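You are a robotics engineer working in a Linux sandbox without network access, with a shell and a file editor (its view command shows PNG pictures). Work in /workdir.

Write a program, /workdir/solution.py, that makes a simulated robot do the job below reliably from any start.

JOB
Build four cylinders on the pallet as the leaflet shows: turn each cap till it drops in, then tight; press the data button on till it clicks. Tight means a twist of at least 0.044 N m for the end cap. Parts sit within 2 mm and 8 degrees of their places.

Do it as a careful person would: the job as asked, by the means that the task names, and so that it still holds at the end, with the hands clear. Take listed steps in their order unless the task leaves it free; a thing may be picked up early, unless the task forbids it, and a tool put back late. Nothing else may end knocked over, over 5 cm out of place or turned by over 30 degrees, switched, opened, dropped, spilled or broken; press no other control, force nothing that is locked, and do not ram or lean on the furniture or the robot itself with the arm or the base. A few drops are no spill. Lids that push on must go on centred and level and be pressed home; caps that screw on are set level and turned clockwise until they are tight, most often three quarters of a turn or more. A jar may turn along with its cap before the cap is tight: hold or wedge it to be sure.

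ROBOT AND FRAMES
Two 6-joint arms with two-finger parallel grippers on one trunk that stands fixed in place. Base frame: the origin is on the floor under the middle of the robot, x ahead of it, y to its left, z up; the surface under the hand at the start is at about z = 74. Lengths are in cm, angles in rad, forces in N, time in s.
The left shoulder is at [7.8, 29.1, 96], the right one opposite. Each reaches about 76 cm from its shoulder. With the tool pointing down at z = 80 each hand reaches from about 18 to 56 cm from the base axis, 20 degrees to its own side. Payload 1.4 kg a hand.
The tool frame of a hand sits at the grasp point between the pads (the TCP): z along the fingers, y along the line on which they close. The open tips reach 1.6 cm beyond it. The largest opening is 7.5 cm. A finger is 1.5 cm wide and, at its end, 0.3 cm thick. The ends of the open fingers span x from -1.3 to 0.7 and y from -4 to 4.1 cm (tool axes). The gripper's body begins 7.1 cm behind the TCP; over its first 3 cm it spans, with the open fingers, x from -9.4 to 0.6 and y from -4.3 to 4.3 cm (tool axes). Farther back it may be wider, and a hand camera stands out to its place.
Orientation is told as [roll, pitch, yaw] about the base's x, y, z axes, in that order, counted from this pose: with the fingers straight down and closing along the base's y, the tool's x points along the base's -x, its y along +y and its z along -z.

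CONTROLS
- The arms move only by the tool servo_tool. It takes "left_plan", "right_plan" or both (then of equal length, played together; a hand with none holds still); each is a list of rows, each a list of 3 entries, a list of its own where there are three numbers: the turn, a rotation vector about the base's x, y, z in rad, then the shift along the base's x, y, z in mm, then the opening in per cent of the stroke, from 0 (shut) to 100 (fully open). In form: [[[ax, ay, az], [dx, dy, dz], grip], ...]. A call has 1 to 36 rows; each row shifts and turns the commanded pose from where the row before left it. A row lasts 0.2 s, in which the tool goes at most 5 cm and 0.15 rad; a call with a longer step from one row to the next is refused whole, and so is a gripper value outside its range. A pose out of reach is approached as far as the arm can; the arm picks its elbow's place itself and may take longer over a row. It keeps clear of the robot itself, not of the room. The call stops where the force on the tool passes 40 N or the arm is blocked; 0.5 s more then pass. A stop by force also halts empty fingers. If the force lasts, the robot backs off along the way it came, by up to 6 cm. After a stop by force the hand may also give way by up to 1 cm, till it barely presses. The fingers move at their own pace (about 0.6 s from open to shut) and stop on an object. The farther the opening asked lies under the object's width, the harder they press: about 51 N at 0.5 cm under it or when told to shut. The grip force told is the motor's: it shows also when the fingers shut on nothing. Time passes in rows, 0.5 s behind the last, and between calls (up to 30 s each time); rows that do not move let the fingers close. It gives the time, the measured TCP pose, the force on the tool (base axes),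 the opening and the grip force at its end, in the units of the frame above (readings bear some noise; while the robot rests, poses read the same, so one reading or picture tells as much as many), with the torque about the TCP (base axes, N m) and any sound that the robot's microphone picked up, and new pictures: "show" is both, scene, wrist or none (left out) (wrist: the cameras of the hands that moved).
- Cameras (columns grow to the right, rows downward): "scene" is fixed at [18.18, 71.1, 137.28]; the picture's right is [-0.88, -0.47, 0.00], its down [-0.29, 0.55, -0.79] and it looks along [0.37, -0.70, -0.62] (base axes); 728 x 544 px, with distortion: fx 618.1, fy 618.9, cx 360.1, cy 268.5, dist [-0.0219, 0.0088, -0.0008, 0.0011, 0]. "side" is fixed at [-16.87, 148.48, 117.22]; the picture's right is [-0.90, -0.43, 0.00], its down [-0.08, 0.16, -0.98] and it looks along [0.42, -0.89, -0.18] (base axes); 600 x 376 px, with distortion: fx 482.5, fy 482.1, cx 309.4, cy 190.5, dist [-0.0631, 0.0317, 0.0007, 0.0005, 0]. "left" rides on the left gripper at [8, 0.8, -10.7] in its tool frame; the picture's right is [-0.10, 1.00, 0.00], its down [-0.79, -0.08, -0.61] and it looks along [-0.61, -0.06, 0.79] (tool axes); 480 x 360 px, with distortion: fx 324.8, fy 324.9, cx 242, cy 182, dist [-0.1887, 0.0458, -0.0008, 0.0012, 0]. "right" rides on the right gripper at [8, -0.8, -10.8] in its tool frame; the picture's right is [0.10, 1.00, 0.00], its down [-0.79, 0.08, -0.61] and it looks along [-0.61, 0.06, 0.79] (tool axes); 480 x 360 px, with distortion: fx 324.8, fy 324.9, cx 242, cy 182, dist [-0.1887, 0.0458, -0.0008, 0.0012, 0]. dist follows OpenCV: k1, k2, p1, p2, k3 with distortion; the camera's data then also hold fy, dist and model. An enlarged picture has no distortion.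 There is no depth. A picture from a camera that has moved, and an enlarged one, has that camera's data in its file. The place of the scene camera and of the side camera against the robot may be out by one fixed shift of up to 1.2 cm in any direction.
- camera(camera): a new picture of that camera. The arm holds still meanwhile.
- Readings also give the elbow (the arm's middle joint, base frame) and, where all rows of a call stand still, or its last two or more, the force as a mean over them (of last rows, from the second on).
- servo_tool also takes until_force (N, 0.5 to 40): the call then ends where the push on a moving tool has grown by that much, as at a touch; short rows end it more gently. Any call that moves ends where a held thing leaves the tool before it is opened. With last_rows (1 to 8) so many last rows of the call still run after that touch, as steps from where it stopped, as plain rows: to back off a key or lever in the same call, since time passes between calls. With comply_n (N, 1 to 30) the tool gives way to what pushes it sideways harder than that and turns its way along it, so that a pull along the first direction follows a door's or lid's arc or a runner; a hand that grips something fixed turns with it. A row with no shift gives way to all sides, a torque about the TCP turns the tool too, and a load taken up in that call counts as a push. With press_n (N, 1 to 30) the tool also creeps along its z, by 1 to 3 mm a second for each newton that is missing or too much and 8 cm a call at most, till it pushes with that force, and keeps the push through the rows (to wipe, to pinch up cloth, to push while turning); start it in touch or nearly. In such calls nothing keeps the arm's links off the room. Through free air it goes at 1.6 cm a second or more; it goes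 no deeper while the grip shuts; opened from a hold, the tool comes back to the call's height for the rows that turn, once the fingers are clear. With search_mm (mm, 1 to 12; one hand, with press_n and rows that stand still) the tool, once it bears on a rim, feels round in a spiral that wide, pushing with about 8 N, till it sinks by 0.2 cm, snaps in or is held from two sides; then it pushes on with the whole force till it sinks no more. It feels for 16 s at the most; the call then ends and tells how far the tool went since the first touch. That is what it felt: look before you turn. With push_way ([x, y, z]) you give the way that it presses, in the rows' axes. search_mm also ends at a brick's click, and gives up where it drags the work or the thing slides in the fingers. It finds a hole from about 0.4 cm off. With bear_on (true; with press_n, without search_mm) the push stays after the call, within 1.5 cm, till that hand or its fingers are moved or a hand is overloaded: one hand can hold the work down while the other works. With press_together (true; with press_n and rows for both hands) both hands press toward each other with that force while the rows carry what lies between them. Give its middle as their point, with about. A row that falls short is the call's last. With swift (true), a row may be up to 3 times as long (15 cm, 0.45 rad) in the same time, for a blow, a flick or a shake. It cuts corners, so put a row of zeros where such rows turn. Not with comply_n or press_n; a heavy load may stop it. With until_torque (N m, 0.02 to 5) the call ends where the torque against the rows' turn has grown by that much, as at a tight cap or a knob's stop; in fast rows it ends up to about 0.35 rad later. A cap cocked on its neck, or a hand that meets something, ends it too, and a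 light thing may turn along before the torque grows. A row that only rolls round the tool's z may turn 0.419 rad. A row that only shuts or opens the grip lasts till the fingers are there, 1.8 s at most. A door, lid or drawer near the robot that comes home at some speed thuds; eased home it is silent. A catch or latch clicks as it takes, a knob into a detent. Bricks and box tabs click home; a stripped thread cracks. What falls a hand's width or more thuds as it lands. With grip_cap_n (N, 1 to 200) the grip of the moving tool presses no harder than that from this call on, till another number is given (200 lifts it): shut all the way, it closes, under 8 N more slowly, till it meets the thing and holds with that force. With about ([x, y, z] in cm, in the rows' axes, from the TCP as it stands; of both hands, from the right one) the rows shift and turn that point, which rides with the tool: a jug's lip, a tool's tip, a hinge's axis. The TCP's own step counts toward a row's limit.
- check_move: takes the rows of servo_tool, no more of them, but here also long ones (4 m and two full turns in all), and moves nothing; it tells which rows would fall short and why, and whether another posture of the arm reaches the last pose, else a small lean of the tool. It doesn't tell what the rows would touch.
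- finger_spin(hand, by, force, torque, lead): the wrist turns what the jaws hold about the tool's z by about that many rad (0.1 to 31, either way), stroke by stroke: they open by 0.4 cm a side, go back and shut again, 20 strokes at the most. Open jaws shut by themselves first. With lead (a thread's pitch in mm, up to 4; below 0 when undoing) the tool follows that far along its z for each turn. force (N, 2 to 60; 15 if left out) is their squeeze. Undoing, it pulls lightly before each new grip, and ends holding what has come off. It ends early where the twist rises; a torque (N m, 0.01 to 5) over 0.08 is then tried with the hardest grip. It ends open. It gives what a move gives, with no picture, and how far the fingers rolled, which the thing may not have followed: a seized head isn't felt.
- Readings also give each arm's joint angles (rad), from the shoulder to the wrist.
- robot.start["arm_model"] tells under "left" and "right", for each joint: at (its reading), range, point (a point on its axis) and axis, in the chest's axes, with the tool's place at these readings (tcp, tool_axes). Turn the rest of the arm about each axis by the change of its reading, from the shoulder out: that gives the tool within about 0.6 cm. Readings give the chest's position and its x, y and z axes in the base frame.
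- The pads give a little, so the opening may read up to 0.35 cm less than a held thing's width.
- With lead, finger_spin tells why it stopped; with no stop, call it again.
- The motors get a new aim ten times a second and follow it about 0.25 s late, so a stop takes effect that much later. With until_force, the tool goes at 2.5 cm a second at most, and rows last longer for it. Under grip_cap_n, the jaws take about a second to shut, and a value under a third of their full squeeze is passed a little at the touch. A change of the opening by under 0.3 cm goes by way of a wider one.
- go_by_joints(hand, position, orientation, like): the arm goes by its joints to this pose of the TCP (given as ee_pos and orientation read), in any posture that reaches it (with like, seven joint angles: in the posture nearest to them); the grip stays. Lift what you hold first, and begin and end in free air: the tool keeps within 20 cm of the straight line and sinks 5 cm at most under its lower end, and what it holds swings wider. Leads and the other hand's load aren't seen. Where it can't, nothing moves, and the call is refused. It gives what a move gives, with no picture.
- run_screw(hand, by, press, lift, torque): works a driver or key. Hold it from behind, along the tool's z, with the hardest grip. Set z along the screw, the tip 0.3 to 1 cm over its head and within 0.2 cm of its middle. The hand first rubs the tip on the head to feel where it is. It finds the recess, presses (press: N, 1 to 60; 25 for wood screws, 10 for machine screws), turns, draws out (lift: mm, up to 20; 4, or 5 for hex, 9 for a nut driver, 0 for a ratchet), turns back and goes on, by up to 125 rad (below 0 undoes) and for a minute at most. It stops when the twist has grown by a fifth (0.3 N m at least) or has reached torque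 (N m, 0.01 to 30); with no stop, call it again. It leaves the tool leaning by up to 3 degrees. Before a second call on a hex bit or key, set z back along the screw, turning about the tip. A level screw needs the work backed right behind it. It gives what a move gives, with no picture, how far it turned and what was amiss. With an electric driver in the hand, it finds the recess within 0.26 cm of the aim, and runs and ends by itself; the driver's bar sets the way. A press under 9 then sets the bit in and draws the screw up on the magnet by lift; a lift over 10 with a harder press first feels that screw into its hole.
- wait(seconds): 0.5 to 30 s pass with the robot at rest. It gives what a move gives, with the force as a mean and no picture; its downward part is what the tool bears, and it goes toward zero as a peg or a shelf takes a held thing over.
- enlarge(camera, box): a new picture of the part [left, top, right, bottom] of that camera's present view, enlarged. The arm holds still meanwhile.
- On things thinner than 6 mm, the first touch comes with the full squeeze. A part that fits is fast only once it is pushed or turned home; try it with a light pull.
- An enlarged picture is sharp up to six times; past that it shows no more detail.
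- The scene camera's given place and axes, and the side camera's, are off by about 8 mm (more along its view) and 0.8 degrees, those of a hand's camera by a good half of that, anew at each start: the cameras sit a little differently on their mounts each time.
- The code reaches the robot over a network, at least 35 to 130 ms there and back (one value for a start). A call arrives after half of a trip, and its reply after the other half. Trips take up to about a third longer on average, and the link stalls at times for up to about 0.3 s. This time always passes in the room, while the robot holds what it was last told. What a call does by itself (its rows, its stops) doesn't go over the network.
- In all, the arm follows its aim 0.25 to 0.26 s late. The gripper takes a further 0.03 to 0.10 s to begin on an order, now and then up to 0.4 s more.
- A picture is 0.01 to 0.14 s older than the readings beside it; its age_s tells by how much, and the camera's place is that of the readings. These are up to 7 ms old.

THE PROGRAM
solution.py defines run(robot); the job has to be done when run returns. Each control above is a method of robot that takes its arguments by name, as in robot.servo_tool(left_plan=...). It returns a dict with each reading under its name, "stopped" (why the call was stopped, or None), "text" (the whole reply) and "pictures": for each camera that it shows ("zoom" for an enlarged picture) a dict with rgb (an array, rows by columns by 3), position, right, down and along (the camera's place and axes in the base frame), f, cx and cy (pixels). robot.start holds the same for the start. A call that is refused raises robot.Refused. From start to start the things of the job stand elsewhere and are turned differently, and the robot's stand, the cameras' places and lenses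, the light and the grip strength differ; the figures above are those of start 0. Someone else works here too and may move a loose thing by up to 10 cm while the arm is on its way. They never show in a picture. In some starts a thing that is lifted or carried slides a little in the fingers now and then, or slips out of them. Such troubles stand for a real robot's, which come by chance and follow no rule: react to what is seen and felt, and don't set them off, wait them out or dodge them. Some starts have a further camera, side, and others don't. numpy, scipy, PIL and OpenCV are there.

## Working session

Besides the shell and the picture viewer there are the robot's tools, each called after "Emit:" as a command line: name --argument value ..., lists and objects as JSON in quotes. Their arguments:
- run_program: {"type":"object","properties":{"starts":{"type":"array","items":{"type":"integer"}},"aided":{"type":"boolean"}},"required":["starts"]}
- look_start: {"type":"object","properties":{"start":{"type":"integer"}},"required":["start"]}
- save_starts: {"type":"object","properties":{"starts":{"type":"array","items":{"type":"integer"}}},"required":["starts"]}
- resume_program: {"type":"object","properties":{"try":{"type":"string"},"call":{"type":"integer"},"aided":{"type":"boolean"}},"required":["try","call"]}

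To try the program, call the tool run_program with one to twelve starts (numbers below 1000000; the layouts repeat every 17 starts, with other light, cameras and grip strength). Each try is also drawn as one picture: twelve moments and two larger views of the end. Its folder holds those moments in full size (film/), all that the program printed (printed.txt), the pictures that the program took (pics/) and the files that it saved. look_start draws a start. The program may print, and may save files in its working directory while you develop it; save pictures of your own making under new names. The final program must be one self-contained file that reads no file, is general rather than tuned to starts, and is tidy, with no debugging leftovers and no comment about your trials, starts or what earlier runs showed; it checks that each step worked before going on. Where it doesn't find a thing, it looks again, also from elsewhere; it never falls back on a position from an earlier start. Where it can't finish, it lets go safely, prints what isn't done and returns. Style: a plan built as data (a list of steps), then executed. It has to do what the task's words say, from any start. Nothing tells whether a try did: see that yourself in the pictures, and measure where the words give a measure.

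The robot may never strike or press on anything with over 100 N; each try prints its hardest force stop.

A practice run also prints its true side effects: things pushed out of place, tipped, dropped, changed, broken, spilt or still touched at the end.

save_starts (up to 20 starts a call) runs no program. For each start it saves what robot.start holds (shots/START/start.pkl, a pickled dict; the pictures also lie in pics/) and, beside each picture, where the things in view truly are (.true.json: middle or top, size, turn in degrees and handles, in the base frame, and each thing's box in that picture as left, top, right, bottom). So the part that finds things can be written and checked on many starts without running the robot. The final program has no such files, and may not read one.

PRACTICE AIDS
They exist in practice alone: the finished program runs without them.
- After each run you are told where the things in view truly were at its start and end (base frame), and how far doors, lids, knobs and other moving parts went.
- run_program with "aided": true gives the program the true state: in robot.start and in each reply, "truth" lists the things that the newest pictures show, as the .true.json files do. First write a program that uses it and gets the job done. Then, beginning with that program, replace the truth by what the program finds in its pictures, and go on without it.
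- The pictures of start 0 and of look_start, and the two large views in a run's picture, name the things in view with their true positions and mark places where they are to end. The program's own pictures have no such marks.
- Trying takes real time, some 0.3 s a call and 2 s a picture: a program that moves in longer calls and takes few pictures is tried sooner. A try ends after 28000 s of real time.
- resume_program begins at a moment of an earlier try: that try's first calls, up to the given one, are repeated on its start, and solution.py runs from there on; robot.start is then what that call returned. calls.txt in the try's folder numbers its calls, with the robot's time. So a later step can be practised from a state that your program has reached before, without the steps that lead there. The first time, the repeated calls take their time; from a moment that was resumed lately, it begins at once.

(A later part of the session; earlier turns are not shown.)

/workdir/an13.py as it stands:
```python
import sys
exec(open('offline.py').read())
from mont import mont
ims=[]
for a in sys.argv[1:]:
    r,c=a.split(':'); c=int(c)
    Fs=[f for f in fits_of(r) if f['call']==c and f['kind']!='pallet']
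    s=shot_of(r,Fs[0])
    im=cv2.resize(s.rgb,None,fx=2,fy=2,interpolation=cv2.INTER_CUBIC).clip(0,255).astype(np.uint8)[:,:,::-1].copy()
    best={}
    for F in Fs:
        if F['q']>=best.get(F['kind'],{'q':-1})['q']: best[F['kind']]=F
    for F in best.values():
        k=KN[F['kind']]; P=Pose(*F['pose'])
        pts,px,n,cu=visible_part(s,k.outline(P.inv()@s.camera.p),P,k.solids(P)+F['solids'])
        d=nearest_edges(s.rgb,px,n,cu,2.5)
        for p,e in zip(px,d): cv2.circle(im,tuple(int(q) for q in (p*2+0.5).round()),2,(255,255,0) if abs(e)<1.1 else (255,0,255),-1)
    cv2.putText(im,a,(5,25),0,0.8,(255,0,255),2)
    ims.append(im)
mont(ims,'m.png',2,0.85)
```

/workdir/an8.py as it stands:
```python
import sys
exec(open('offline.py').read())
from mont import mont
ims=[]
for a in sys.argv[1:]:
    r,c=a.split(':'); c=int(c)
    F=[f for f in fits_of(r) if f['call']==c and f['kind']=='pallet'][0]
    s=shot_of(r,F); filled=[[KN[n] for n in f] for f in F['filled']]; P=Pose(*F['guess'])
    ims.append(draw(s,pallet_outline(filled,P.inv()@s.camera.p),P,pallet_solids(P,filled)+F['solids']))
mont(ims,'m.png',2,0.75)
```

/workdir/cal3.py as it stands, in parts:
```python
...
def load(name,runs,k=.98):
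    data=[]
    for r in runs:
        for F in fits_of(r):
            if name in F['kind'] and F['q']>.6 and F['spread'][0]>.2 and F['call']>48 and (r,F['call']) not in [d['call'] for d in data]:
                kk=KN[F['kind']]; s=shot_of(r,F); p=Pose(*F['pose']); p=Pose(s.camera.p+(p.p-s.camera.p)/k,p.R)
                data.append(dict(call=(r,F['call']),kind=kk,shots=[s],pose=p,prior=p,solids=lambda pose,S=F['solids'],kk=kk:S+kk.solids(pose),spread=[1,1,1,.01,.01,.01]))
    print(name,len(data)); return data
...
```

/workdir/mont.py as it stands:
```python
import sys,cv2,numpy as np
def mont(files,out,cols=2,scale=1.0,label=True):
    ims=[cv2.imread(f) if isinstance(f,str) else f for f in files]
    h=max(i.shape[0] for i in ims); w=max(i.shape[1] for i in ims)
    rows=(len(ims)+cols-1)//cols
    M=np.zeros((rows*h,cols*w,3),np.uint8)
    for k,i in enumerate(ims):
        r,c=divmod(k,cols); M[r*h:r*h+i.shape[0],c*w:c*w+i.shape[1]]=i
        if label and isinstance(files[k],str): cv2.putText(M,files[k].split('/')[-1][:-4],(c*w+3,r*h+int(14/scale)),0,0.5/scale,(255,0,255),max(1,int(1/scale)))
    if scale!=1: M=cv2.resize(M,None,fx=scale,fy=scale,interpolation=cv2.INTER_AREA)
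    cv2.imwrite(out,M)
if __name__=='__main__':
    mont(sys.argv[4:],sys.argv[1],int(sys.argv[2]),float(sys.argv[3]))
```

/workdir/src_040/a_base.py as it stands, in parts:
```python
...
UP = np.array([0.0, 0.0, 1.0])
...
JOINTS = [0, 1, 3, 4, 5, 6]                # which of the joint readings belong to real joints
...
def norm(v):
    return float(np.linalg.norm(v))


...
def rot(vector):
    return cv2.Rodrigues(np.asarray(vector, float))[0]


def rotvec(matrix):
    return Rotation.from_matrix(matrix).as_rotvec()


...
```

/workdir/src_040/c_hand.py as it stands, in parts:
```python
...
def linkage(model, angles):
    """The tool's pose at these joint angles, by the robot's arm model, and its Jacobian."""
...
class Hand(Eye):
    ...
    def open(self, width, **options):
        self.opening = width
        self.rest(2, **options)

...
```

```bash
cd /workdir; python3 an8.py 040_start29:143 040_start29:233 040_start24:313 040_start24:315 2>&1 | tail -1; grep "level" runs/040_start29/log.txt | awk 'NR%9==0' | cut -c1-120 | head -40; sed -n '/^\[30[6-9] /,/^\[322 /p' runs/040_start24/log.txt | cut -c1-170 | awk '!/fit/ || NR%4==0'
```

```text
IndexError: list index out of range
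[112 81s]   level r q [0.548,1.108,0.0,0.782,1.028,1.581,0.03] skew [0.29,1.56,-0.11] sag 0.0 P
[153 136s]   level l q [0.508,-0.309,0.0,1.977,1.073,1.658,0.023] skew [-1.14,7.42,0.3] sag -0.43 P
[188 182s]   level l q [0.517,0.852,0.0,1.288,0.442,1.314,-0.48] skew [2.15,7.13,-1.88] sag -1.46 P
[215 201s]   level l q [0.513,0.867,0.0,1.306,0.405,1.306,-0.478] skew [2.15,7.26,-1.87] sag -1.38 P
[264 274s]   level r q [0.777,0.499,0.0,1.988,0.431,1.566,0.002] skew [0.43,1.64,-0.17] sag 0.04 T
[294 302s]   level r q [0.429,1.124,0.0,0.698,1.091,1.581,0.028] skew [0.22,1.59,-0.12] sag 0.03 P
[322 337s]   level l q [0.632,0.873,0.0,1.169,0.791,1.574,0.051] skew [-1.35,7.13,0.31] sag -0.71 P
[348 369s]   level r q [0.482,0.824,0.0,1.311,0.782,1.583,0.049] skew [0.25,1.14,-0.12] sag 0.08 P
[377 406s]   level l q [0.552,1.03,0.0,0.822,0.862,1.562,0.037] skew [-1.3,7.38,0.29] sag -0.99 P
[405 426s]   level l q [0.55,1.0,0.0,0.834,0.862,1.559,0.037] skew [-1.33,7.26,0.3] sag -1.11 P
[433 465s]   level r q [0.421,0.681,0.0,1.559,0.293,1.559,0.044] skew [1.54,1.52,-0.85] sag -0.1 P
[461 499s]   level l q [0.63,0.845,0.0,1.211,0.75,1.569,0.052] skew [-1.65,7.84,0.36] sag -0.51 P
[488 520s]   level l q [0.63,0.845,0.0,1.203,0.761,1.56,0.058] skew [-1.59,7.74,0.34] sag -0.62 P
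[515 539s]   level l q [0.627,0.84,0.0,1.199,0.77,1.562,0.054] skew [-1.74,7.83,0.38] sag -0.58 P
[542 559s]   level l q [0.627,0.845,0.0,1.211,0.747,1.562,0.056] skew [-1.7,7.83,0.37] sag -0.49 P
[576 612s]   level r q [0.675,1.093,0.0,0.75,1.07,1.566,0.044] skew [0.94,1.59,-0.74] sag -0.12 P
[605 641s]   level r q [0.482,0.745,0.0,1.295,0.866,1.567,0.009] skew [0.51,1.78,-0.65] sag 0.19 P
[631 661s]   level r q [0.475,0.787,0.0,1.318,0.796,1.559,0.005] skew [0.51,1.37,-0.66] sag 0.14 P
[658 688s]   level r q [0.241,1.122,0.0,0.93,0.555,1.571,0.026] skew [0.71,1.79,-0.84] sag -0.24 T
[686 727s]   level r q [0.339,0.386,0.0,2.217,0.325,1.559,0.019] skew [0.07,1.38,-0.88] sag -0.01 T
[715 756s]   level r q [0.426,1.162,0.0,0.602,1.154,1.562,0.009] skew [0.19,1.68,-0.92] sag 0.04 P
[744 791s]   level l q [0.86,0.386,0.0,2.002,0.41,1.534,-0.012] skew [-0.9,7.94,0.06] sag -0.91 T
[771 826s]   level r q [-0.164,0.056,0.0,2.445,0.471,1.41,-0.737] skew [-0.81,0.03,-0.72] sag -0.08 T
[799 862s]   level r q [0.054,1.035,0.0,1.115,0.255,1.564,0.014] skew [0.79,1.73,-1.4] sag -0.14 T
[836 921s]   level l q [0.595,0.976,0.0,0.976,0.792,1.868,0.817] skew [-5.45,4.77,1.92] sag -1.1 P
[881 1001s]   level l q [0.611,1.051,0.0,0.747,0.969,1.95,0.771] skew [-5.12,5.15,2.65] sag -1.06 P
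[912 1052s]   level r q [0.438,1.124,0.0,0.639,1.196,1.436,-0.696] skew [-1.4,1.69,-1.04] sag -0.09 P
[949 1101s]   level r q [0.396,1.072,0.0,0.717,1.138,1.328,-0.752] skew [-0.12,0.99,-1.19] sag 0.08 P
[983 1164s]   level l q [0.976,1.025,0.0,1.107,0.684,1.566,0.049] skew [-1.27,7.7,1.25] sag -0.7 T
[1013 1196s]   level l q [0.609,0.866,0.0,1.14,0.857,1.709,0.785] skew [-5.5,5.56,2.43] sag -0.65 P
[1071 1294s]   level r q [0.686,1.073,0.0,0.808,1.035,1.798,0.785] skew [1.01,1.46,-1.42] sag -0.17 P
[1103 1326s]   level r q [0.661,1.225,0.0,0.257,1.496,1.361,-0.749] skew [0.42,0.96,-1.34] sag -0.22 P
[306 262s]   level l q [0.356,0.412,0.0,2.332,-0.489,1.792,-0.11] skew [1.86,-3.06,-1.22] sag 0.95 P
[306 262s]   fit 306 large piston [49.0,18.84,80.21] moved [-0.13,0.09,-0.0] tilt [-0.5,1.3] q 0.65 57
[306 262s] grip [0.29,0.11,1.44] [-0.78,0.21,-0.59] 0.66
[306 262s] hover large piston [-0.25,0.15,0.42] [-0.48,1.27] [0.0,0.0,0.0]
[307 264s]     l 4 d [0.0,0.0,-1.24] w [0.0,0.0,0.0] -> [48.29,18.77,81.14] F [-3.5,0.5,4.9] T [-0.09,-0.02,0.01] g 0.66 30.3  
[309 264s]   level l q [0.356,0.447,0.0,2.334,-0.552,1.796,-0.113] skew [1.98,-2.99,-1.36] sag 0.93 P
[309 264s]   fit 309 large piston [50.26,18.59,79.65] moved [0.47,-0.12,0.03] tilt [-7.3,2.4] q 0.56 45
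[309 264s] grip [0.16,0.11,1.66] [-0.96,0.2,-0.19] 0.66
[309 264s] peck large piston [-0.36,0.11,-0.02] [22.22,-4.32] barrel 48.8,18.4 z78.9 y51 t4
[310 268s]     l 15 d [-0.54,-0.0,0.73] w [-0.08,-0.4,-0.0] -> [47.36,18.97,81.07] F [-2.2,1.3,3.6] T [-0.05,0.1,-0.03] g 0.66 29.9  
[312 268s]   fit 311 pallet [45.54,13.61,78.14] moved [0.27,-0.17,-0.01] yaw -9.76 tilt [-0.7,-0.2] q 0.33 213
[312 268s]   fit 311 pallet [45.02,13.4,78.39] moved [0.13,-0.05,0.24] yaw -14.94 tilt [-3.1,0.6] q 0.62 190
[312 268s]   fit 311 pallet [45.03,13.4,78.39] moved [-0.02,-0.06,0.26] yaw -14.88 tilt [-3.2,0.6] q 0.58 190
[312 268s]   fit 311 pallet [45.6,13.6,78.36] moved [-0.01,-0.0,-0.0] yaw -9.62 tilt [-3.2,0.0] q 0.59 216
[313 271s]     l 3 d [0.0,0.0,0.0] w [0.0,0.0,0.0] -> [47.36,18.96,81.09] F [-0.6,0.3,1.3] T [-0.03,0.06,-0.01] g 0.66 30.0  
[315 271s]   fit 314 pallet [45.31,13.55,77.9] moved [0.05,0.02,0.0] yaw -11.43 tilt [1.9,-0.8] q 0.45 201
[315 271s]   fit 314 pallet [45.31,13.55,77.9] moved [0.0,-0.0,0.0] yaw -11.42 tilt [1.9,-0.8] q 0.45 201
[315 271s]   fit 314 pallet [45.87,14.25,77.92] moved [0.05,0.23,-0.23] yaw -2.36 tilt [2.0,-0.2] q 0.4 230
[316 273s]     l 3 d [0.0,0.0,0.0] w [0.0,0.0,0.0] -> [47.36,18.96,81.09] F [-0.4,0.4,1.0] T [-0.01,0.02,0.02] g 0.66 30.1  
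[316 273s] TROUBLE the pallet is not where it was
[317 274s]     l 3 d [0.0,0.0,0.0] w [0.0,0.0,0.0] -> [47.36,18.95,81.09] F [-0.2,0.0,1.2] T [-0.02,0.04,-0.05] g 0.66 29.3  
[318 276s]     l 7 d [0.0,0.0,4.48] w [-0.0,-0.0,-0.0] -> [47.48,18.83,85.5] F [1.2,0.0,-1.7] T [-0.06,-0.06,0.0] g 0.66 29.4  
[319 280s]     l 16 d [-19.87,0.71,13.57] w [-0.0,1.07,-0.24] -> [27.67,19.87,98.97] F [-1.4,0.7,-0.8] T [0.0,-0.03,-0.01] g 0.66 30.3  
[321 280s]   fit 321 pallet [45.07,13.3,78.38] moved [0.05,0.07,0.23] yaw -8.95 tilt [0.6,0.8] q 0.91 309
[321 280s]   level l q [0.469,-0.176,0.0,1.934,1.147,1.616,0.0] skew [1.02,-3.12,-1.11] sag 0.63 P
[321 280s] TROUBLE no room was found to put the large piston down
[322 281s]     l 3 d [0.0,0.0,0.0] w [0.0,0.0,0.0] -> [27.67,19.87,98.97] F [-0.4,0.7,-1.1] T [0.01,-0.05,0.01] g 0.66 29.7  
```

View /workdir/m.png

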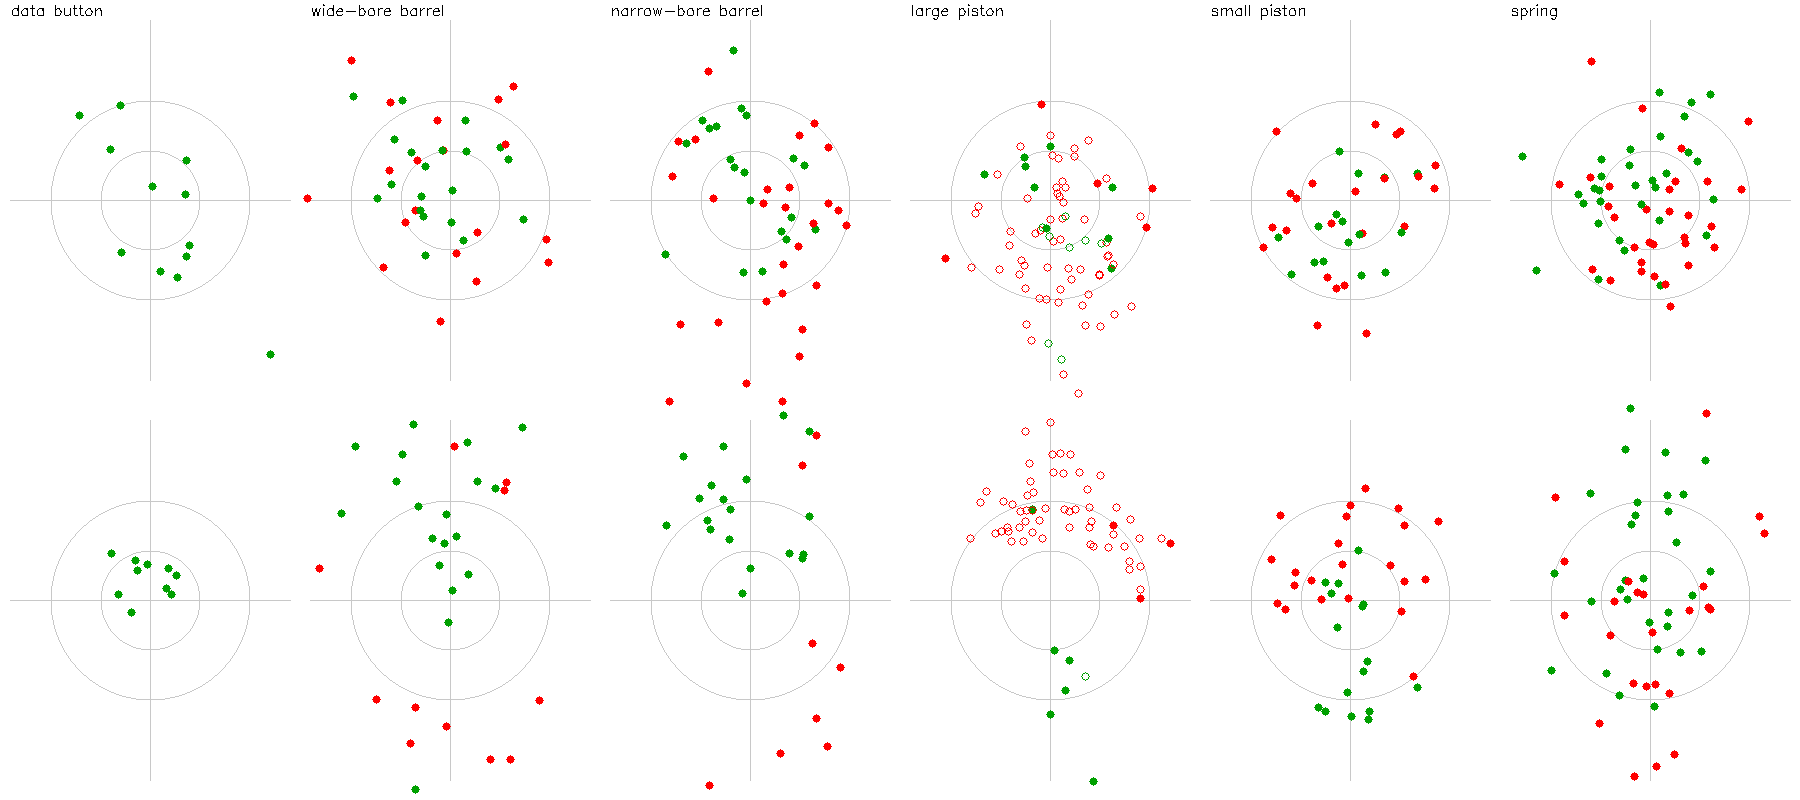

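```bash
cd /workdir; cat > an15.py <<'E'
import re,sys
exec(open('offline.py').read())
S=pickle.load(open('shots/0/start.pkl','rb'))
np.set_printoptions(precision=2,suppress=True,linewidth=200)
for d in sorted(glob.glob('runs/040*')):
  for side in ('left','right'):
    model=S['arm_model'][side]; D=[]
    for l in open(d+'/log.txt'):
        m=re.search(r'level (\w) q \[(.*?)\] skew \[(.*?)\] sag (\S+) (\w)',l)
        if m and m[1]==side[0]:
            q=np.array(eval('['+m[2]+']')); sk=rot(np.radians(eval('['+m[3]+']'))); T,J=linkage(model,q[JOINTS])
            D.append((q,T,J,sk,float(m[4]),m[5]))
    if len(D)<10: continue
    errs=[];keep=[D[0]]
    for a,b in zip(D,D[1:]):
        if np.abs(a[0]-b[0]).max()<0.25: continue
        keep.append(b)
        up=lambda R,Rt: (Rt@R.T@UP)[:2]
        true=b[1].R@b[3]
        Sw=a[1].R@a[3]@a[1].R.T
        B=rot(a[2][3:,0]*(b[0][0]-a[0][0]))
        Z=rot(a[1].R.T@a[2][3:,5]*(b[0][6]-a[0][6]))
        preds=[b[1].R@a[3], B@Sw@B.T@b[1].R, b[1].R@Z.T@a[3]@Z]
        errs.append([np.degrees(norm(up(true,p))) for p in preds]+[abs(a[4]-b[4])])
    errs=np.array(errs)
    A=[];y=[]
    for q,T,J,sk,sag,_ in keep:
        w=rotvec(T.R@sk@T.R.T)
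        for i in (0,1): A.append(np.r_[J[3+i],T.R[i,:2],0]*20); y.append(w[i]*20)
        A.append(np.r_[J[2],0,0,1]); y.append(sag)
    A=np.array(A);y=np.array(y); x=np.linalg.solve(A.T@A+np.eye(9)*0.3,A.T@y); r=(y-A@x).reshape(-1,3)
    print(d[9:],side[0],len(errs),'rms',np.sqrt((errs**2).mean(0)),'max',errs.max(0),'| fit',np.degrees(x[1:8]),round(x[8],1),'res deg',np.degrees(r[:,:2].std(0)/20),'z',r[:,2].std().round(2))
E
python3 an15.py
```

```text
start17 l 98 rms [1.25 0.66 0.62 0.28] max [5.41 2.07 2.57 0.85] | fit [ 0.77 -0.85  3.27  0.5   1.89 -0.1   0.17] 0.1 res deg [0.36 0.29] z 0.12
start17 r 4 rms [0.64 0.54 0.52 0.42] max [0.88 0.6  0.58 0.72] | fit [ 0.48 -1.49  1.79 -0.54 -1.81 -0.    0.35] -0.0 res deg [0.22 0.22] z 0.12
start19 l 6 rms [0.97 0.59 0.65 0.48] max [2.23 1.25 1.39 1.06] | fit [-0.54 -1.18 -1.47  9.96 -2.78  7.37  1.12] -0.1 res deg [0.21 0.14] z 0.22
start19 r 37 rms [1.46 0.99 0.96 0.43] max [4.01 2.28 2.28 1.29] | fit [ 0.55 -1.89 -0.92  2.5   1.73  0.13  0.04] 0.0 res deg [0.4  0.41] z 0.29
start21 l 20 rms [0.47 0.5  0.47 0.24] max [0.81 0.96 0.86 0.52] | fit [ 0.49 -1.19  3.41 -5.51  0.89 -7.88 -0.22] -0.0 res deg [0.17 0.16] z 0.09
start21 r 19 rms [0.6  0.65 0.6  0.2 ] max [0.89 1.04 0.89 0.31] | fit [ 0.59 -1.61 -0.01  7.01 -1.76 -7.8   1.8 ] 0.0 res deg [0.32 0.23] z 0.06
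start24 l 17 rms [2.02 1.02 1.06 0.29] max [4.74 2.03 1.99 0.82] | fit [ 0.62 -2.19 -1.62 -0.62  1.64  0.17  0.4 ] -0.0 res deg [0.27 0.57] z 0.1
start25 l 10 rms [1.45 0.84 0.8  0.34] max [3.   1.58 1.58 0.79] | fit [ 1.05 -1.47  3.45  2.39  0.58  0.98  0.53] 0.1 res deg [0.32 0.17] z 0.15
start25 r 27 rms [2.08 1.27 1.34 0.44] max [3.66 3.55 3.52 0.99] | fit [ 0.91 -2.8  -1.41  4.54  2.48  0.47  0.42] -0.1 res deg [0.48 0.27] z 0.15
start26 l 13 rms [0.57 0.61 0.61 0.23] max [0.82 1.01 1.01 0.38] | fit [ 0.51 -1.28  0.28 -0.6  -0.26  0.25  0.77] -0.0 res deg [0.21 0.27] z 0.1
start27 l 31 rms [2.03 0.97 0.97 0.35] max [4.06 1.69 1.76 0.78] | fit [ 1.05 -2.52 -0.93  1.71  1.61  0.37  0.72] -0.1 res deg [0.48 0.24] z 0.19
start27 r 35 rms [1.41 1.27 1.22 0.36] max [3.06 2.26 2.01 1.1 ] | fit [ 0.93 -0.83  0.15  1.48  4.37  0.43  0.79] 0.3 res deg [0.59 0.28] z 0.21
start28 l 63 rms [1.66 0.93 0.89 0.32] max [3.65 3.63 3.64 1.04] | fit [ 0.97 -2.87  0.13  0.57 -1.86 -0.12  0.47] -0.2 res deg [0.36 0.56] z 0.19
start28 r 16 rms [4.19 0.94 1.1  0.35] max [7.78 2.27 2.33 0.89] | fit [ 1.22 -2.34 -4.2  -0.87 -1.09  0.06  0.55] 0.2 res deg [0.37 0.34] z 0.26
start29 l 28 rms [3.67 1.6  1.19 0.54] max [9.92 5.11 4.02 1.44] | fit [ 0.86 -0.16  5.39  0.64  1.99 -1.5   1.37] 0.1 res deg [0.81 0.85] z 0.32
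start29 r 35 rms [1.23 1.65 1.48 0.23] max [4.01 6.62 6.27 0.53] | fit [ 0.64 -1.59  1.3  -1.66 -3.21  1.33  0.91] -0.1 res deg [1.7  1.01] z 0.13
start31 l 71 rms [1.49 1.16 1.03 0.28] max [3.78 3.59 2.83 0.8 ] | fit [ 0.65 -1.71  3.19 -0.13  1.5  -0.45  1.17] -0.3 res deg [0.43 0.3 ] z 0.16
start32 l 19 rms [1.23 0.66 0.65 0.29] max [3.17 1.29 1.29 0.73] | fit [ 0.68 -2.06 -0.92  1.42  2.8   0.36  0.36] -0.0 res deg [0.21 0.14] z 0.03
start33 l 13 rms [0.97 1.44 1.34 0.22] max [1.63 2.21 2.05 0.37] | fit [ 0.6  -1.2   0.4   1.03  3.82  0.38  0.8 ] 0.0 res deg [0.23 0.21] z 0.09
start33 r 54 rms [0.9  0.9  0.8  0.21] max [2.97 2.18 1.61 0.54] | fit [ 0.56 -1.51  1.77  0.83 -0.26  0.22  1.04] -0.1 res deg [0.33 0.26] z 0.11
```

```bash
cd /workdir; sed -n '/STEP 7/,/^\[306 /p' runs/040_start24/log.txt | grep -v "pallet\|level\|barrel" | cut -c1-150 | head -60
```

```text
[266 223s] STEP 7 large piston at pocket 1
[267 226s]     l 11 d [-11.95,4.09,-0.32] w [-0.0,-0.02,-0.08] -> [28.72,13.22,82.35] F [1.7,-1.4,0.7] T [0.04,0.09,0.0] g 2.42 0.1  
[269 226s]   fit 269 large piston [29.12,14.35,73.67] moved [0.43,-0.29,-0.33] tilt [0.1,-0.4] q 0.96 81
[270 228s]     l 4 d [0.09,1.31,-4.24] w [0.01,0.02,-0.0] -> [28.79,14.46,78.07] F [-1.0,-0.4,0.5] T [0.02,0.02,0.04] g 2.42 0.1  
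[271 228s]   fit 271 large piston [29.01,14.31,74.19] moved [-0.12,0.03,0.19] tilt [0.2,0.2] q 0.95 81
[272 229s]     l 2 d [0.07,-0.02,-1.38] w [-0.01,-0.0,-0.0] -> [29.02,14.37,76.66] F [0.6,-2.2,1.5] T [0.1,0.03,0.06] g 2.42 0.0  
[272 229s] grasp err [0.12,-0.04,-0.0]
[273 232s]     l 6 d [0.0,0.0,0.0] w [0.0,0.0,0.0] -> [28.95,14.41,76.6] F [0.4,-0.4,0.7] T [0.0,0.02,-0.01] g 0.67 30.0 {'grip_cap_n': 15.0} 
[274 233s]     l 3 d [-0.21,0.15,2.49] w [0.0,0.0,0.0] -> [28.45,14.75,78.78] F [0.0,0.5,-2.5] T [-0.06,-0.07,0.05] g 0.67 30.0  
[275 233s]   fit 275 large piston [28.55,14.73,76.25] moved [-0.03,0.05,0.05] tilt [0.2,-0.3] q 1.0 56
[275 233s] grip [0.26,-0.01,1.47] [-0.2,-0.0,-0.98] 0.67
[276 237s]     l 16 d [20.66,4.21,5.63] w [-0.0,0.0,0.39] -> [49.37,18.6,85.19] F [2.6,-0.9,0.4] T [0.0,0.03,-0.03] g 0.67 29.8  
[279 237s]   fit 279 large piston [49.51,18.56,82.51] moved [0.01,-0.01,-0.02] tilt [-0.2,0.7] q 0.95 56
[279 237s] grip [0.26,-0.01,1.49] [-0.2,-0.0,-0.98] 0.67
[280 240s]     l 9 d [-0.69,0.18,-2.22] w [0.01,0.0,0.0] -> [48.68,18.91,82.78] F [2.4,0.1,0.9] T [0.01,0.05,-0.07] g 0.67 29.8  
[282 240s]   fit 282 large piston [48.77,18.88,80.18] moved [-0.02,0.01,0.04] tilt [-0.2,0.3] q 0.91 56
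[282 240s] grip [0.28,-0.01,1.44] [-0.2,-0.0,-0.98] 0.67
[282 240s] hover large piston [0.06,0.26,0.3] [-0.24,0.3] [0.0,0.0,0.0]
[283 242s]     l 6 d [-0.04,-0.27,0.1] w [0.01,0.0,0.0] -> [48.48,18.74,82.7] F [-2.3,0.4,-0.4] T [-0.03,0.01,-0.03] g 0.66 30.1  
[285 242s]   fit 285 large piston [48.65,18.74,80.41] moved [0.06,-0.0,0.32] tilt [1.8,-1.4] q 0.65 51
[285 242s]   fit 285 large piston [48.63,18.74,80.43] moved [0.05,0.0,0.35] tilt [1.5,-1.6] q 0.63 51
[285 242s] grip [0.1,-0.02,1.15] [-0.23,-0.02,-0.97] 0.66
[285 242s] hover large piston [-0.12,0.05,0.52] [1.8,-1.43] [0.0,0.0,0.0]
[286 244s]     l 6 d [0.0,0.03,-0.09] w [-0.02,-0.03,0.0] -> [48.61,18.79,82.96] F [0.0,0.1,0.7] T [0.01,-0.02,-0.06] g 0.66 30.0  
[288 244s]   fit 288 large piston [48.76,18.8,80.88] moved [-0.09,0.05,0.14] tilt [-2.6,-2.9] q 0.56 52
[288 244s]   fit 288 large piston [48.76,18.8,80.88] moved [-0.09,0.05,0.15] tilt [-2.7,-2.8] q 0.56 52
[288 244s]   fit 288 large piston [48.21,18.92,80.99] moved [-0.49,0.13,0.22] tilt [8.7,-2.0] q 0.46 61
[288 244s]   fit 288 large piston [48.79,18.75,80.95] moved [-0.22,0.04,0.24] tilt [-10.6,2.8] q 0.53 51
[288 244s]   fit 288 large piston [48.84,18.73,80.4] moved [0.29,-0.1,-0.45] tilt [16.1,-4.1] q 0.48 52
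[288 244s]   fit 288 large piston [48.96,18.72,80.81] moved [-0.21,0.05,0.09] tilt [-15.3,4.8] q 0.55 51
[288 244s]   fit 288 large piston [48.51,18.82,80.53] moved [0.09,-0.04,-0.4] tilt [27.6,-5.6] q 0.62 60
[288 244s] grip [-0.18,0.02,1.62] [-0.68,0.02,-0.73] 0.66
[288 244s] hover large piston [-0.26,0.05,0.66] [27.56,-5.61] [0.0,0.0,0.0]
[289 248s]     l 15 d [-1.13,0.23,-0.54] w [-0.1,-0.5,-0.0] -> [47.53,18.79,82.12] F [-4.1,1.4,1.9] T [0.0,0.12,-0.09] g 0.66 29.8  
[291 248s]   fit 291 large piston [48.99,18.47,80.69] moved [0.14,-0.0,0.12] tilt [1.0,0.9] q 0.53 53
[291 248s]   fit 291 large piston [48.75,18.49,80.7] moved [-0.1,0.02,0.13] tilt [-0.1,2.3] q 0.49 55
[291 248s]   fit 291 large piston [48.47,18.52,80.97] moved [-0.17,-0.0,0.41] tilt [11.3,-2.4] q 0.43 53
[291 248s]   fit 291 large piston [48.94,18.49,80.71] moved [-0.11,0.07,0.11] tilt [-9.7,5.0] q 0.5 54
[291 248s]   fit 291 large piston [48.59,18.5,80.34] moved [0.15,-0.08,-0.25] tilt [17.3,-3.0] q 0.53 66
[291 248s]   fit 291 large piston [48.98,18.52,80.77] moved [-0.26,0.15,0.09] tilt [-15.4,6.0] q 0.52 52
[291 248s]   fit 291 large piston [48.6,18.5,80.37] moved [0.36,-0.12,-0.27] tilt [24.3,-5.1] q 0.62 53
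[291 248s] grip [-0.24,-0.02,2.15] [-0.93,0.01,-0.37] 0.66
[291 248s] hover large piston [-0.47,-0.08,0.52] [24.26,-5.13] [0.0,0.0,0.0]
[292 252s]     l 13 d [-0.61,0.31,-0.82] w [-0.09,-0.44,0.0] -> [46.75,19.32,81.13] F [0.1,-0.6,1.6] T [-0.04,0.1,-0.03] g 0.66 29.4  
[294 252s]   fit 294 large piston [48.91,18.77,80.59] moved [-0.02,-0.03,0.32] tilt [3.1,0.2] q 0.61 44
[294 252s]   fit 294 large piston [49.05,18.81,80.61] moved [0.13,0.01,0.34] tilt [1.8,0.2] q 0.62 48
[294 252s] grip [-0.61,0.03,2.16] [-0.94,0.02,-0.35] 0.66
[294 252s] hover large piston [-0.37,0.24,0.84] [1.83,0.18] [0.0,0.0,0.0]
[295 255s]     l 6 d [0.31,-0.24,-0.51] w [0.0,-0.03,0.0] -> [46.97,19.09,80.46] F [0.4,-0.2,1.5] T [0.0,0.02,-0.02] g 0.66 29.6  
[297 255s]   fit 297 large piston [49.27,18.36,80.0] moved [-0.06,-0.21,0.02] tilt [-0.8,-0.6] q 0.19 53
[297 255s]   fit 297 large piston [49.35,18.31,80.02] moved [0.01,-0.26,0.04] tilt [-0.9,0.0] q 0.19 54
[297 255s]   fit 297 large piston [49.2,18.57,80.03] moved [0.04,-0.05,0.15] tilt [8.2,-3.8] q 0.14 36
[297 255s]   fit 297 large piston [49.61,18.29,80.03] moved [0.13,-0.24,-0.07] tilt [-10.9,8.1] q 0.45 49
[297 255s]   fit 297 large piston [48.97,18.62,79.82] moved [-0.01,-0.04,0.01] tilt [16.3,-4.0] q 0.04 27
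[297 255s]   fit 297 large piston [49.54,18.2,80.03] moved [-0.08,-0.29,-0.22] tilt [-15.1,10.9] q 0.57 51
[297 255s]   fit 297 large piston [48.9,19.56,79.88] moved [0.11,0.85,0.11] tilt [24.8,-5.9] q 0.09 34
[297 255s]   fit 297 large piston [49.62,18.2,80.05] moved [-0.11,-0.26,-0.36] tilt [-19.8,8.4] q 0.35 54
[297 255s] grip [-0.53,-0.09,2.02] [-0.78,0.14,-0.61] 0.66
[297 255s] hover large piston [0.11,-0.39,0.26] [-15.1,10.85] [0.0,0.0,0.0]
[298 258s]     l 11 d [0.43,0.01,0.85] w [0.19,0.27,0.0] -> [47.64,19.07,81.63] F [-3.1,2.2,-0.4] T [-0.1,-0.09,-0.05] g 0.66 30.2  
```

```bash
cd /workdir; python3 an13.py 040_start24:282 040_start24:285 040_start24:288 040_start24:291; python3 -c "
import cv2; im=cv2.imread('m.png'); cv2.imwrite('m.png',cv2.resize(im,None,fx=0.8,fy=0.8,interpolation=cv2.INTER_AREA))"; sed -n '/^\[46[0-9] /,/^\[473 /p' runs/040_start28/log.txt | grep -v "pallet\|level\|barrel" | cut -c1-150 | tail -32
```

```text
[460 421s] grip [0.05,-0.02,1.03] [-0.42,-0.01,-0.91] 0.67
[461 425s]     l 12 d [-0.58,0.38,1.31] w [-0.13,-0.2,0.0] -> [41.14,8.52,82.53] F [1.0,0.4,1.0] T [-0.01,0.05,-0.02] g 0.67 26.2  
[463 425s]   fit 463 large piston [41.32,8.65,80.81] moved [-0.19,0.37,0.19] tilt [0.6,-1.5] q 0.46 52
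[463 425s]   fit 463 large piston [41.26,8.58,80.92] moved [-0.26,0.3,0.31] tilt [-2.5,0.5] q 0.38 52
[463 425s]   fit 463 large piston [41.93,8.17,80.1] moved [0.54,-0.19,-0.58] tilt [5.4,-5.4] q 0.51 51
[463 425s]   fit 463 large piston [41.69,8.22,80.57] moved [0.04,0.02,-0.02] tilt [-7.4,3.4] q 0.53 49
[463 425s]   fit 463 large piston [41.2,8.4,80.42] moved [-0.08,-0.03,-0.33] tilt [17.6,-10.5] q 0.46 57
[463 425s]   fit 463 large piston [41.88,8.06,80.79] moved [0.09,-0.06,0.21] tilt [-12.8,5.5] q 0.48 48
[463 425s]   fit 463 large piston [41.12,8.43,80.46] moved [-0.05,-0.07,-0.38] tilt [19.9,-11.9] q 0.53 58
[463 425s]   fit 463 large piston [42.56,7.59,80.26] moved [0.65,-0.44,-0.33] tilt [-19.5,11.4] q 0.7 47
[463 425s] grip [-0.34,-0.06,1.74] [-0.02,-0.01,-1.0] 0.67
[463 425s] hover large piston [0.6,-0.23,0.4] [-19.54,11.41] [0.03,-0.02,-0.04]
[464 429s]     l 13 d [0.44,-0.38,0.46] w [0.2,0.35,-0.0] -> [41.68,8.08,83.28] F [1.2,0.2,0.9] T [0.03,0.05,0.01] g 0.67 26.5  
[466 429s]   fit 466 large piston [41.98,7.72,80.22] moved [0.02,-0.04,-0.12] tilt [1.3,0.2] q 0.7 47
[466 429s] grip [-0.42,-0.07,1.87] [-0.05,0.0,-1.0] 0.67
[466 429s] hover large piston [0.26,-0.24,0.18] [1.26,0.15] [0.03,-0.02,-0.04]
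[467 432s]     l 7 d [-0.36,0.26,0.26] w [0.0,-0.02,-0.0] -> [41.27,8.36,83.48] F [0.1,0.3,0.9] T [0.01,0.03,-0.03] g 0.67 25.7  
[469 432s]   fit 469 large piston [41.66,7.93,80.25] moved [0.03,-0.07,-0.14] tilt [1.4,0.0] q 0.68 47
[469 432s]   fit 469 large piston [41.72,7.9,80.13] moved [0.09,-0.1,-0.26] tilt [1.6,-0.7] q 0.72 47
[469 432s] grip [-0.58,-0.1,2.13] [-0.07,0.01,-1.0] 0.67
[469 432s] hover large piston [0.02,-0.04,0.17] [1.59,-0.67] [0.03,-0.02,-0.04]
[470 433s]     l 3 d [0.0,0.0,-0.95] w [0.0,0.0,0.0] -> [41.18,8.41,82.59] F [-0.8,1.1,0.0] T [-0.02,0.07,-0.02] g 0.67 26.1  
[472 433s]   fit 472 large piston [41.78,7.76,79.38] moved [0.14,-0.19,0.18] tilt [3.2,-1.5] q 0.33 24
[472 433s]   fit 472 large piston [42.09,7.54,79.11] moved [0.44,-0.41,-0.08] tilt [3.4,-2.8] q 0.43 21
[472 433s]   fit 472 large piston [41.77,8.18,79.77] moved [0.38,0.08,0.64] tilt [6.2,-5.0] q 0.4 45
[472 433s]   fit 472 large piston [42.04,7.61,79.78] moved [0.14,-0.18,0.48] tilt [-5.9,3.0] q 0.24 34
[472 433s]   fit 472 large piston [41.63,8.24,79.53] moved [0.5,-0.04,0.41] tilt [13.6,-12.0] q 0.35 43
[472 433s]   fit 472 large piston [42.08,7.99,80.49] moved [-0.05,0.34,1.04] tilt [-12.3,6.9] q 0.41 39
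[472 433s]   fit 472 large piston [41.32,8.08,79.65] moved [0.45,-0.36,0.5] tilt [23.8,-15.9] q 0.39 41
[472 433s]   fit 472 large piston [42.39,7.73,80.39] moved [0.05,0.22,0.76] tilt [-17.6,11.0] q 0.25 40
[472 433s] TROUBLE the large piston is not seen in the fingers
[473 435s]     l 3 d [0.0,0.0,0.0] w [0.0,0.0,0.0] -> [41.17,8.41,82.59] F [-0.2,0.6,1.0] T [-0.04,0.02,-0.02] g 0.67 25.8  
```

View /workdir/m.png

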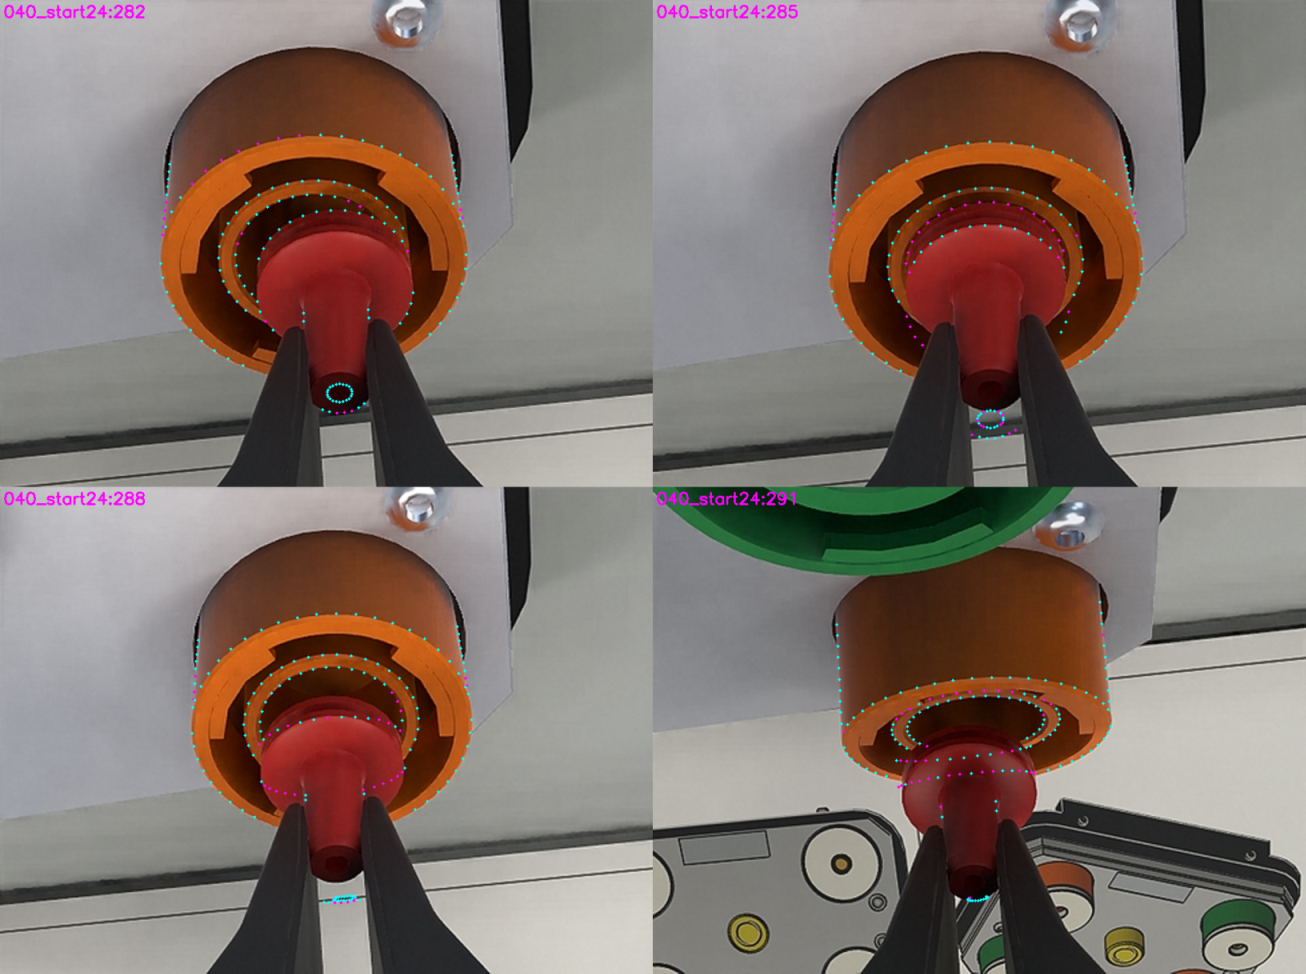

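```bash
cd /workdir; sed -n '/STEP 14/,/^\[827 /p' runs/040_start25/log.txt | grep -v "pallet\|level\|fit.*barrel" | cut -c1-150 | tail -42; python3 an13.py 040_start25:820 040_start25:823 040_start25:826 040_start25:839 2>&1 | tail -1
```

```text
[814 823s]     r 12 d [0.51,1.11,-4.74] w [-0.22,0.28,-0.0] -> [35.39,-9.31,88.87] F [2.3,1.3,-0.5] T [0.01,-0.03,0.04] g 1.46 16.2  right hand out of
[816 823s]   fit 816 spring [35.47,-9.21,85.68] moved [-0.04,0.0,0.09] tilt [-15.5,-12.9] q 0.53 62
[816 823s]   fit 816 spring [35.47,-9.22,85.68] moved [-0.04,-0.0,0.09] tilt [-15.5,-12.9] q 0.52 62
[816 823s]   fit 816 spring [34.81,-9.61,85.23] moved [-0.48,-0.25,-0.29] tilt [-6.8,-9.1] q 0.3 56
[816 823s]   fit 816 spring [35.15,-9.35,85.15] moved [-0.55,-0.27,-0.54] tilt [-24.5,-17.6] q 0.36 58
[816 823s]   fit 816 spring [34.79,-9.62,85.35] moved [-0.3,-0.12,-0.14] tilt [2.5,-4.0] q 0.37 54
[816 823s]   fit 816 spring [35.98,-8.87,85.67] moved [0.11,0.09,-0.16] tilt [-30.9,-21.8] q 0.45 53
[816 823s]   fit 816 spring [34.18,-9.78,84.53] moved [-0.7,-0.14,-0.96] tilt [4.1,-0.0] q 0.28 57
[816 823s]   fit 816 spring [35.42,-9.3,86.5] moved [-0.62,-0.44,0.5] tilt [-32.6,-24.0] q 0.44 228
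[816 823s] grip [-0.32,0.04,2.07] [0.58,-0.02,-0.81] 1.46
[816 823s] hover spring [0.26,-0.48,5.47] [-15.5,-12.9] [0.0,0.0,0.0]
[817 825s]     r 13 d [0.57,1.17,-5.21] w [-0.23,0.28,-0.0] -> [35.16,-9.42,89.35] F [0.2,0.3,-1.1] T [0.02,-0.04,0.02] g 1.46 16.4  right hand out of
[819 825s]   fit 819 spring [35.26,-9.32,86.16] moved [0.02,-0.0,-0.05] tilt [-16.2,-12.5] q 0.48 61
[819 825s]   fit 819 spring [35.24,-9.31,86.2] moved [0.01,0.01,-0.02] tilt [-15.9,-13.4] q 0.59 61
[819 825s]   fit 819 spring [34.75,-9.65,85.31] moved [-0.3,-0.21,-0.84] tilt [-8.4,-6.9] q 0.3 57
[819 825s]   fit 819 spring [35.34,-9.24,86.56] moved [-0.08,-0.05,0.25] tilt [-22.3,-18.1] q 0.5 52
[819 825s]   fit 819 spring [34.62,-9.74,85.84] moved [-0.23,-0.16,-0.27] tilt [0.2,-2.9] q 0.31 54
[819 825s]   fit 819 spring [35.07,-9.44,85.84] moved [-0.51,-0.35,-0.61] tilt [-29.4,-18.9] q 0.47 57
[819 825s]   fit 819 spring [34.03,-9.85,84.89] moved [-0.62,-0.13,-1.24] tilt [3.7,0.5] q 0.21 56
[819 825s]   fit 819 spring [35.2,-9.4,87.03] moved [-0.54,-0.42,0.42] tilt [-33.1,-24.2] q 0.43 228
[819 825s] grip [-0.33,0.04,2.09] [0.59,-0.03,-0.81] 1.46
[819 825s] hover spring [0.07,-0.61,5.99] [-15.89,-13.37] [0.0,0.0,0.0]
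[820 830s]     r 17 d [0.0,0.0,-6.72] w [0.0,0.0,0.0] -> [35.2,-9.27,83.22] F [-0.8,1.2,1.9] T [-0.06,0.03,-0.02] g 1.46 16.2  
[822 830s]   fit 822 spring [35.35,-9.08,79.84] moved [0.02,0.07,-0.15] tilt [-15.8,-14.4] q 0.45 62
[822 830s]   fit 822 spring [35.5,-8.96,79.33] moved [0.16,0.19,-0.65] tilt [-16.5,-15.3] q 0.49 37
[822 830s]   fit 822 spring [34.93,-9.42,79.71] moved [-0.21,-0.14,-0.21] tilt [-11.3,-8.9] q 0.47 51
[822 830s]   fit 822 spring [35.5,-9.71,80.28] moved [-0.01,-0.68,0.19] tilt [-21.8,-18.9] q 0.14 44
[822 830s]   fit 822 spring [34.64,-9.72,79.75] moved [-0.3,-0.3,-0.13] tilt [-6.4,-4.2] q 0.29 55
[822 830s]   fit 822 spring [35.19,-9.2,80.48] moved [-0.5,-0.29,0.25] tilt [-26.8,-20.7] q 0.42 55
[822 830s]   fit 822 spring [34.87,-9.4,79.8] moved [0.14,0.15,-0.08] tilt [3.9,-1.2] q 0.43 53
[822 830s]   fit 822 spring [35.39,-9.03,80.32] moved [-0.45,-0.22,-0.07] tilt [-31.7,-27.7] q 0.46 217
[822 830s] grip [-0.71,0.07,2.68] [0.6,-0.05,-0.8] 1.46
[822 830s] peck spring [0.25,-0.22,-0.81] [-16.5,-15.27] barrel 35.5,-8.1 z78.7 y102 t0
[823 833s]     r 4 d [0.0,0.0,0.0] w [0.0,0.0,0.0] -> [35.11,-9.29,83.02] F [1.4,0.6,0.6] T [-0.02,0.03,0.01] g 2.04 0.0  
[824 835s]     r 4 d [0.0,0.0,3.0] w [0.0,0.0,0.0] -> [35.17,-9.33,85.39] F [1.0,0.0,-0.8] T [0.0,-0.02,0.03] g 2.04 0.1  
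[826 835s]   fit 826 spring [35.27,-9.04,78.04] moved [-0.04,-0.3,-0.11] tilt [0.0,0.0] q 0.0 0
[826 835s]   fit 826 spring [35.26,-8.95,78.24] moved [-0.04,-0.21,-0.61] tilt [-0.2,-4.3] q 0.45 29
[826 835s]   fit 826 spring [35.3,-8.73,79.56] moved [-0.01,0.01,0.01] tilt [-0.0,0.0] q 0.04 57
[826 835s]   fit 826 spring [35.33,-8.73,80.8] moved [0.02,0.01,0.55] tilt [1.4,0.4] q 0.26 54
[826 835s] inspect spring [-0.04,-0.3,-0.11] [0.0,0.0] 0.0 0 barrel 35.5,-8.1 z78.7 y102 t0
[826 835s] TROUBLE the spring is not seen on its place
[827 837s]     r 3 d [0.0,0.0,0.0] w [0.0,0.0,0.0] -> [35.23,-9.3,85.69] F [-2.6,-1.8,-0.5] T [-0.02,0.01,0.02] g 3.06 0.1  
IndexError: list index out of range
```

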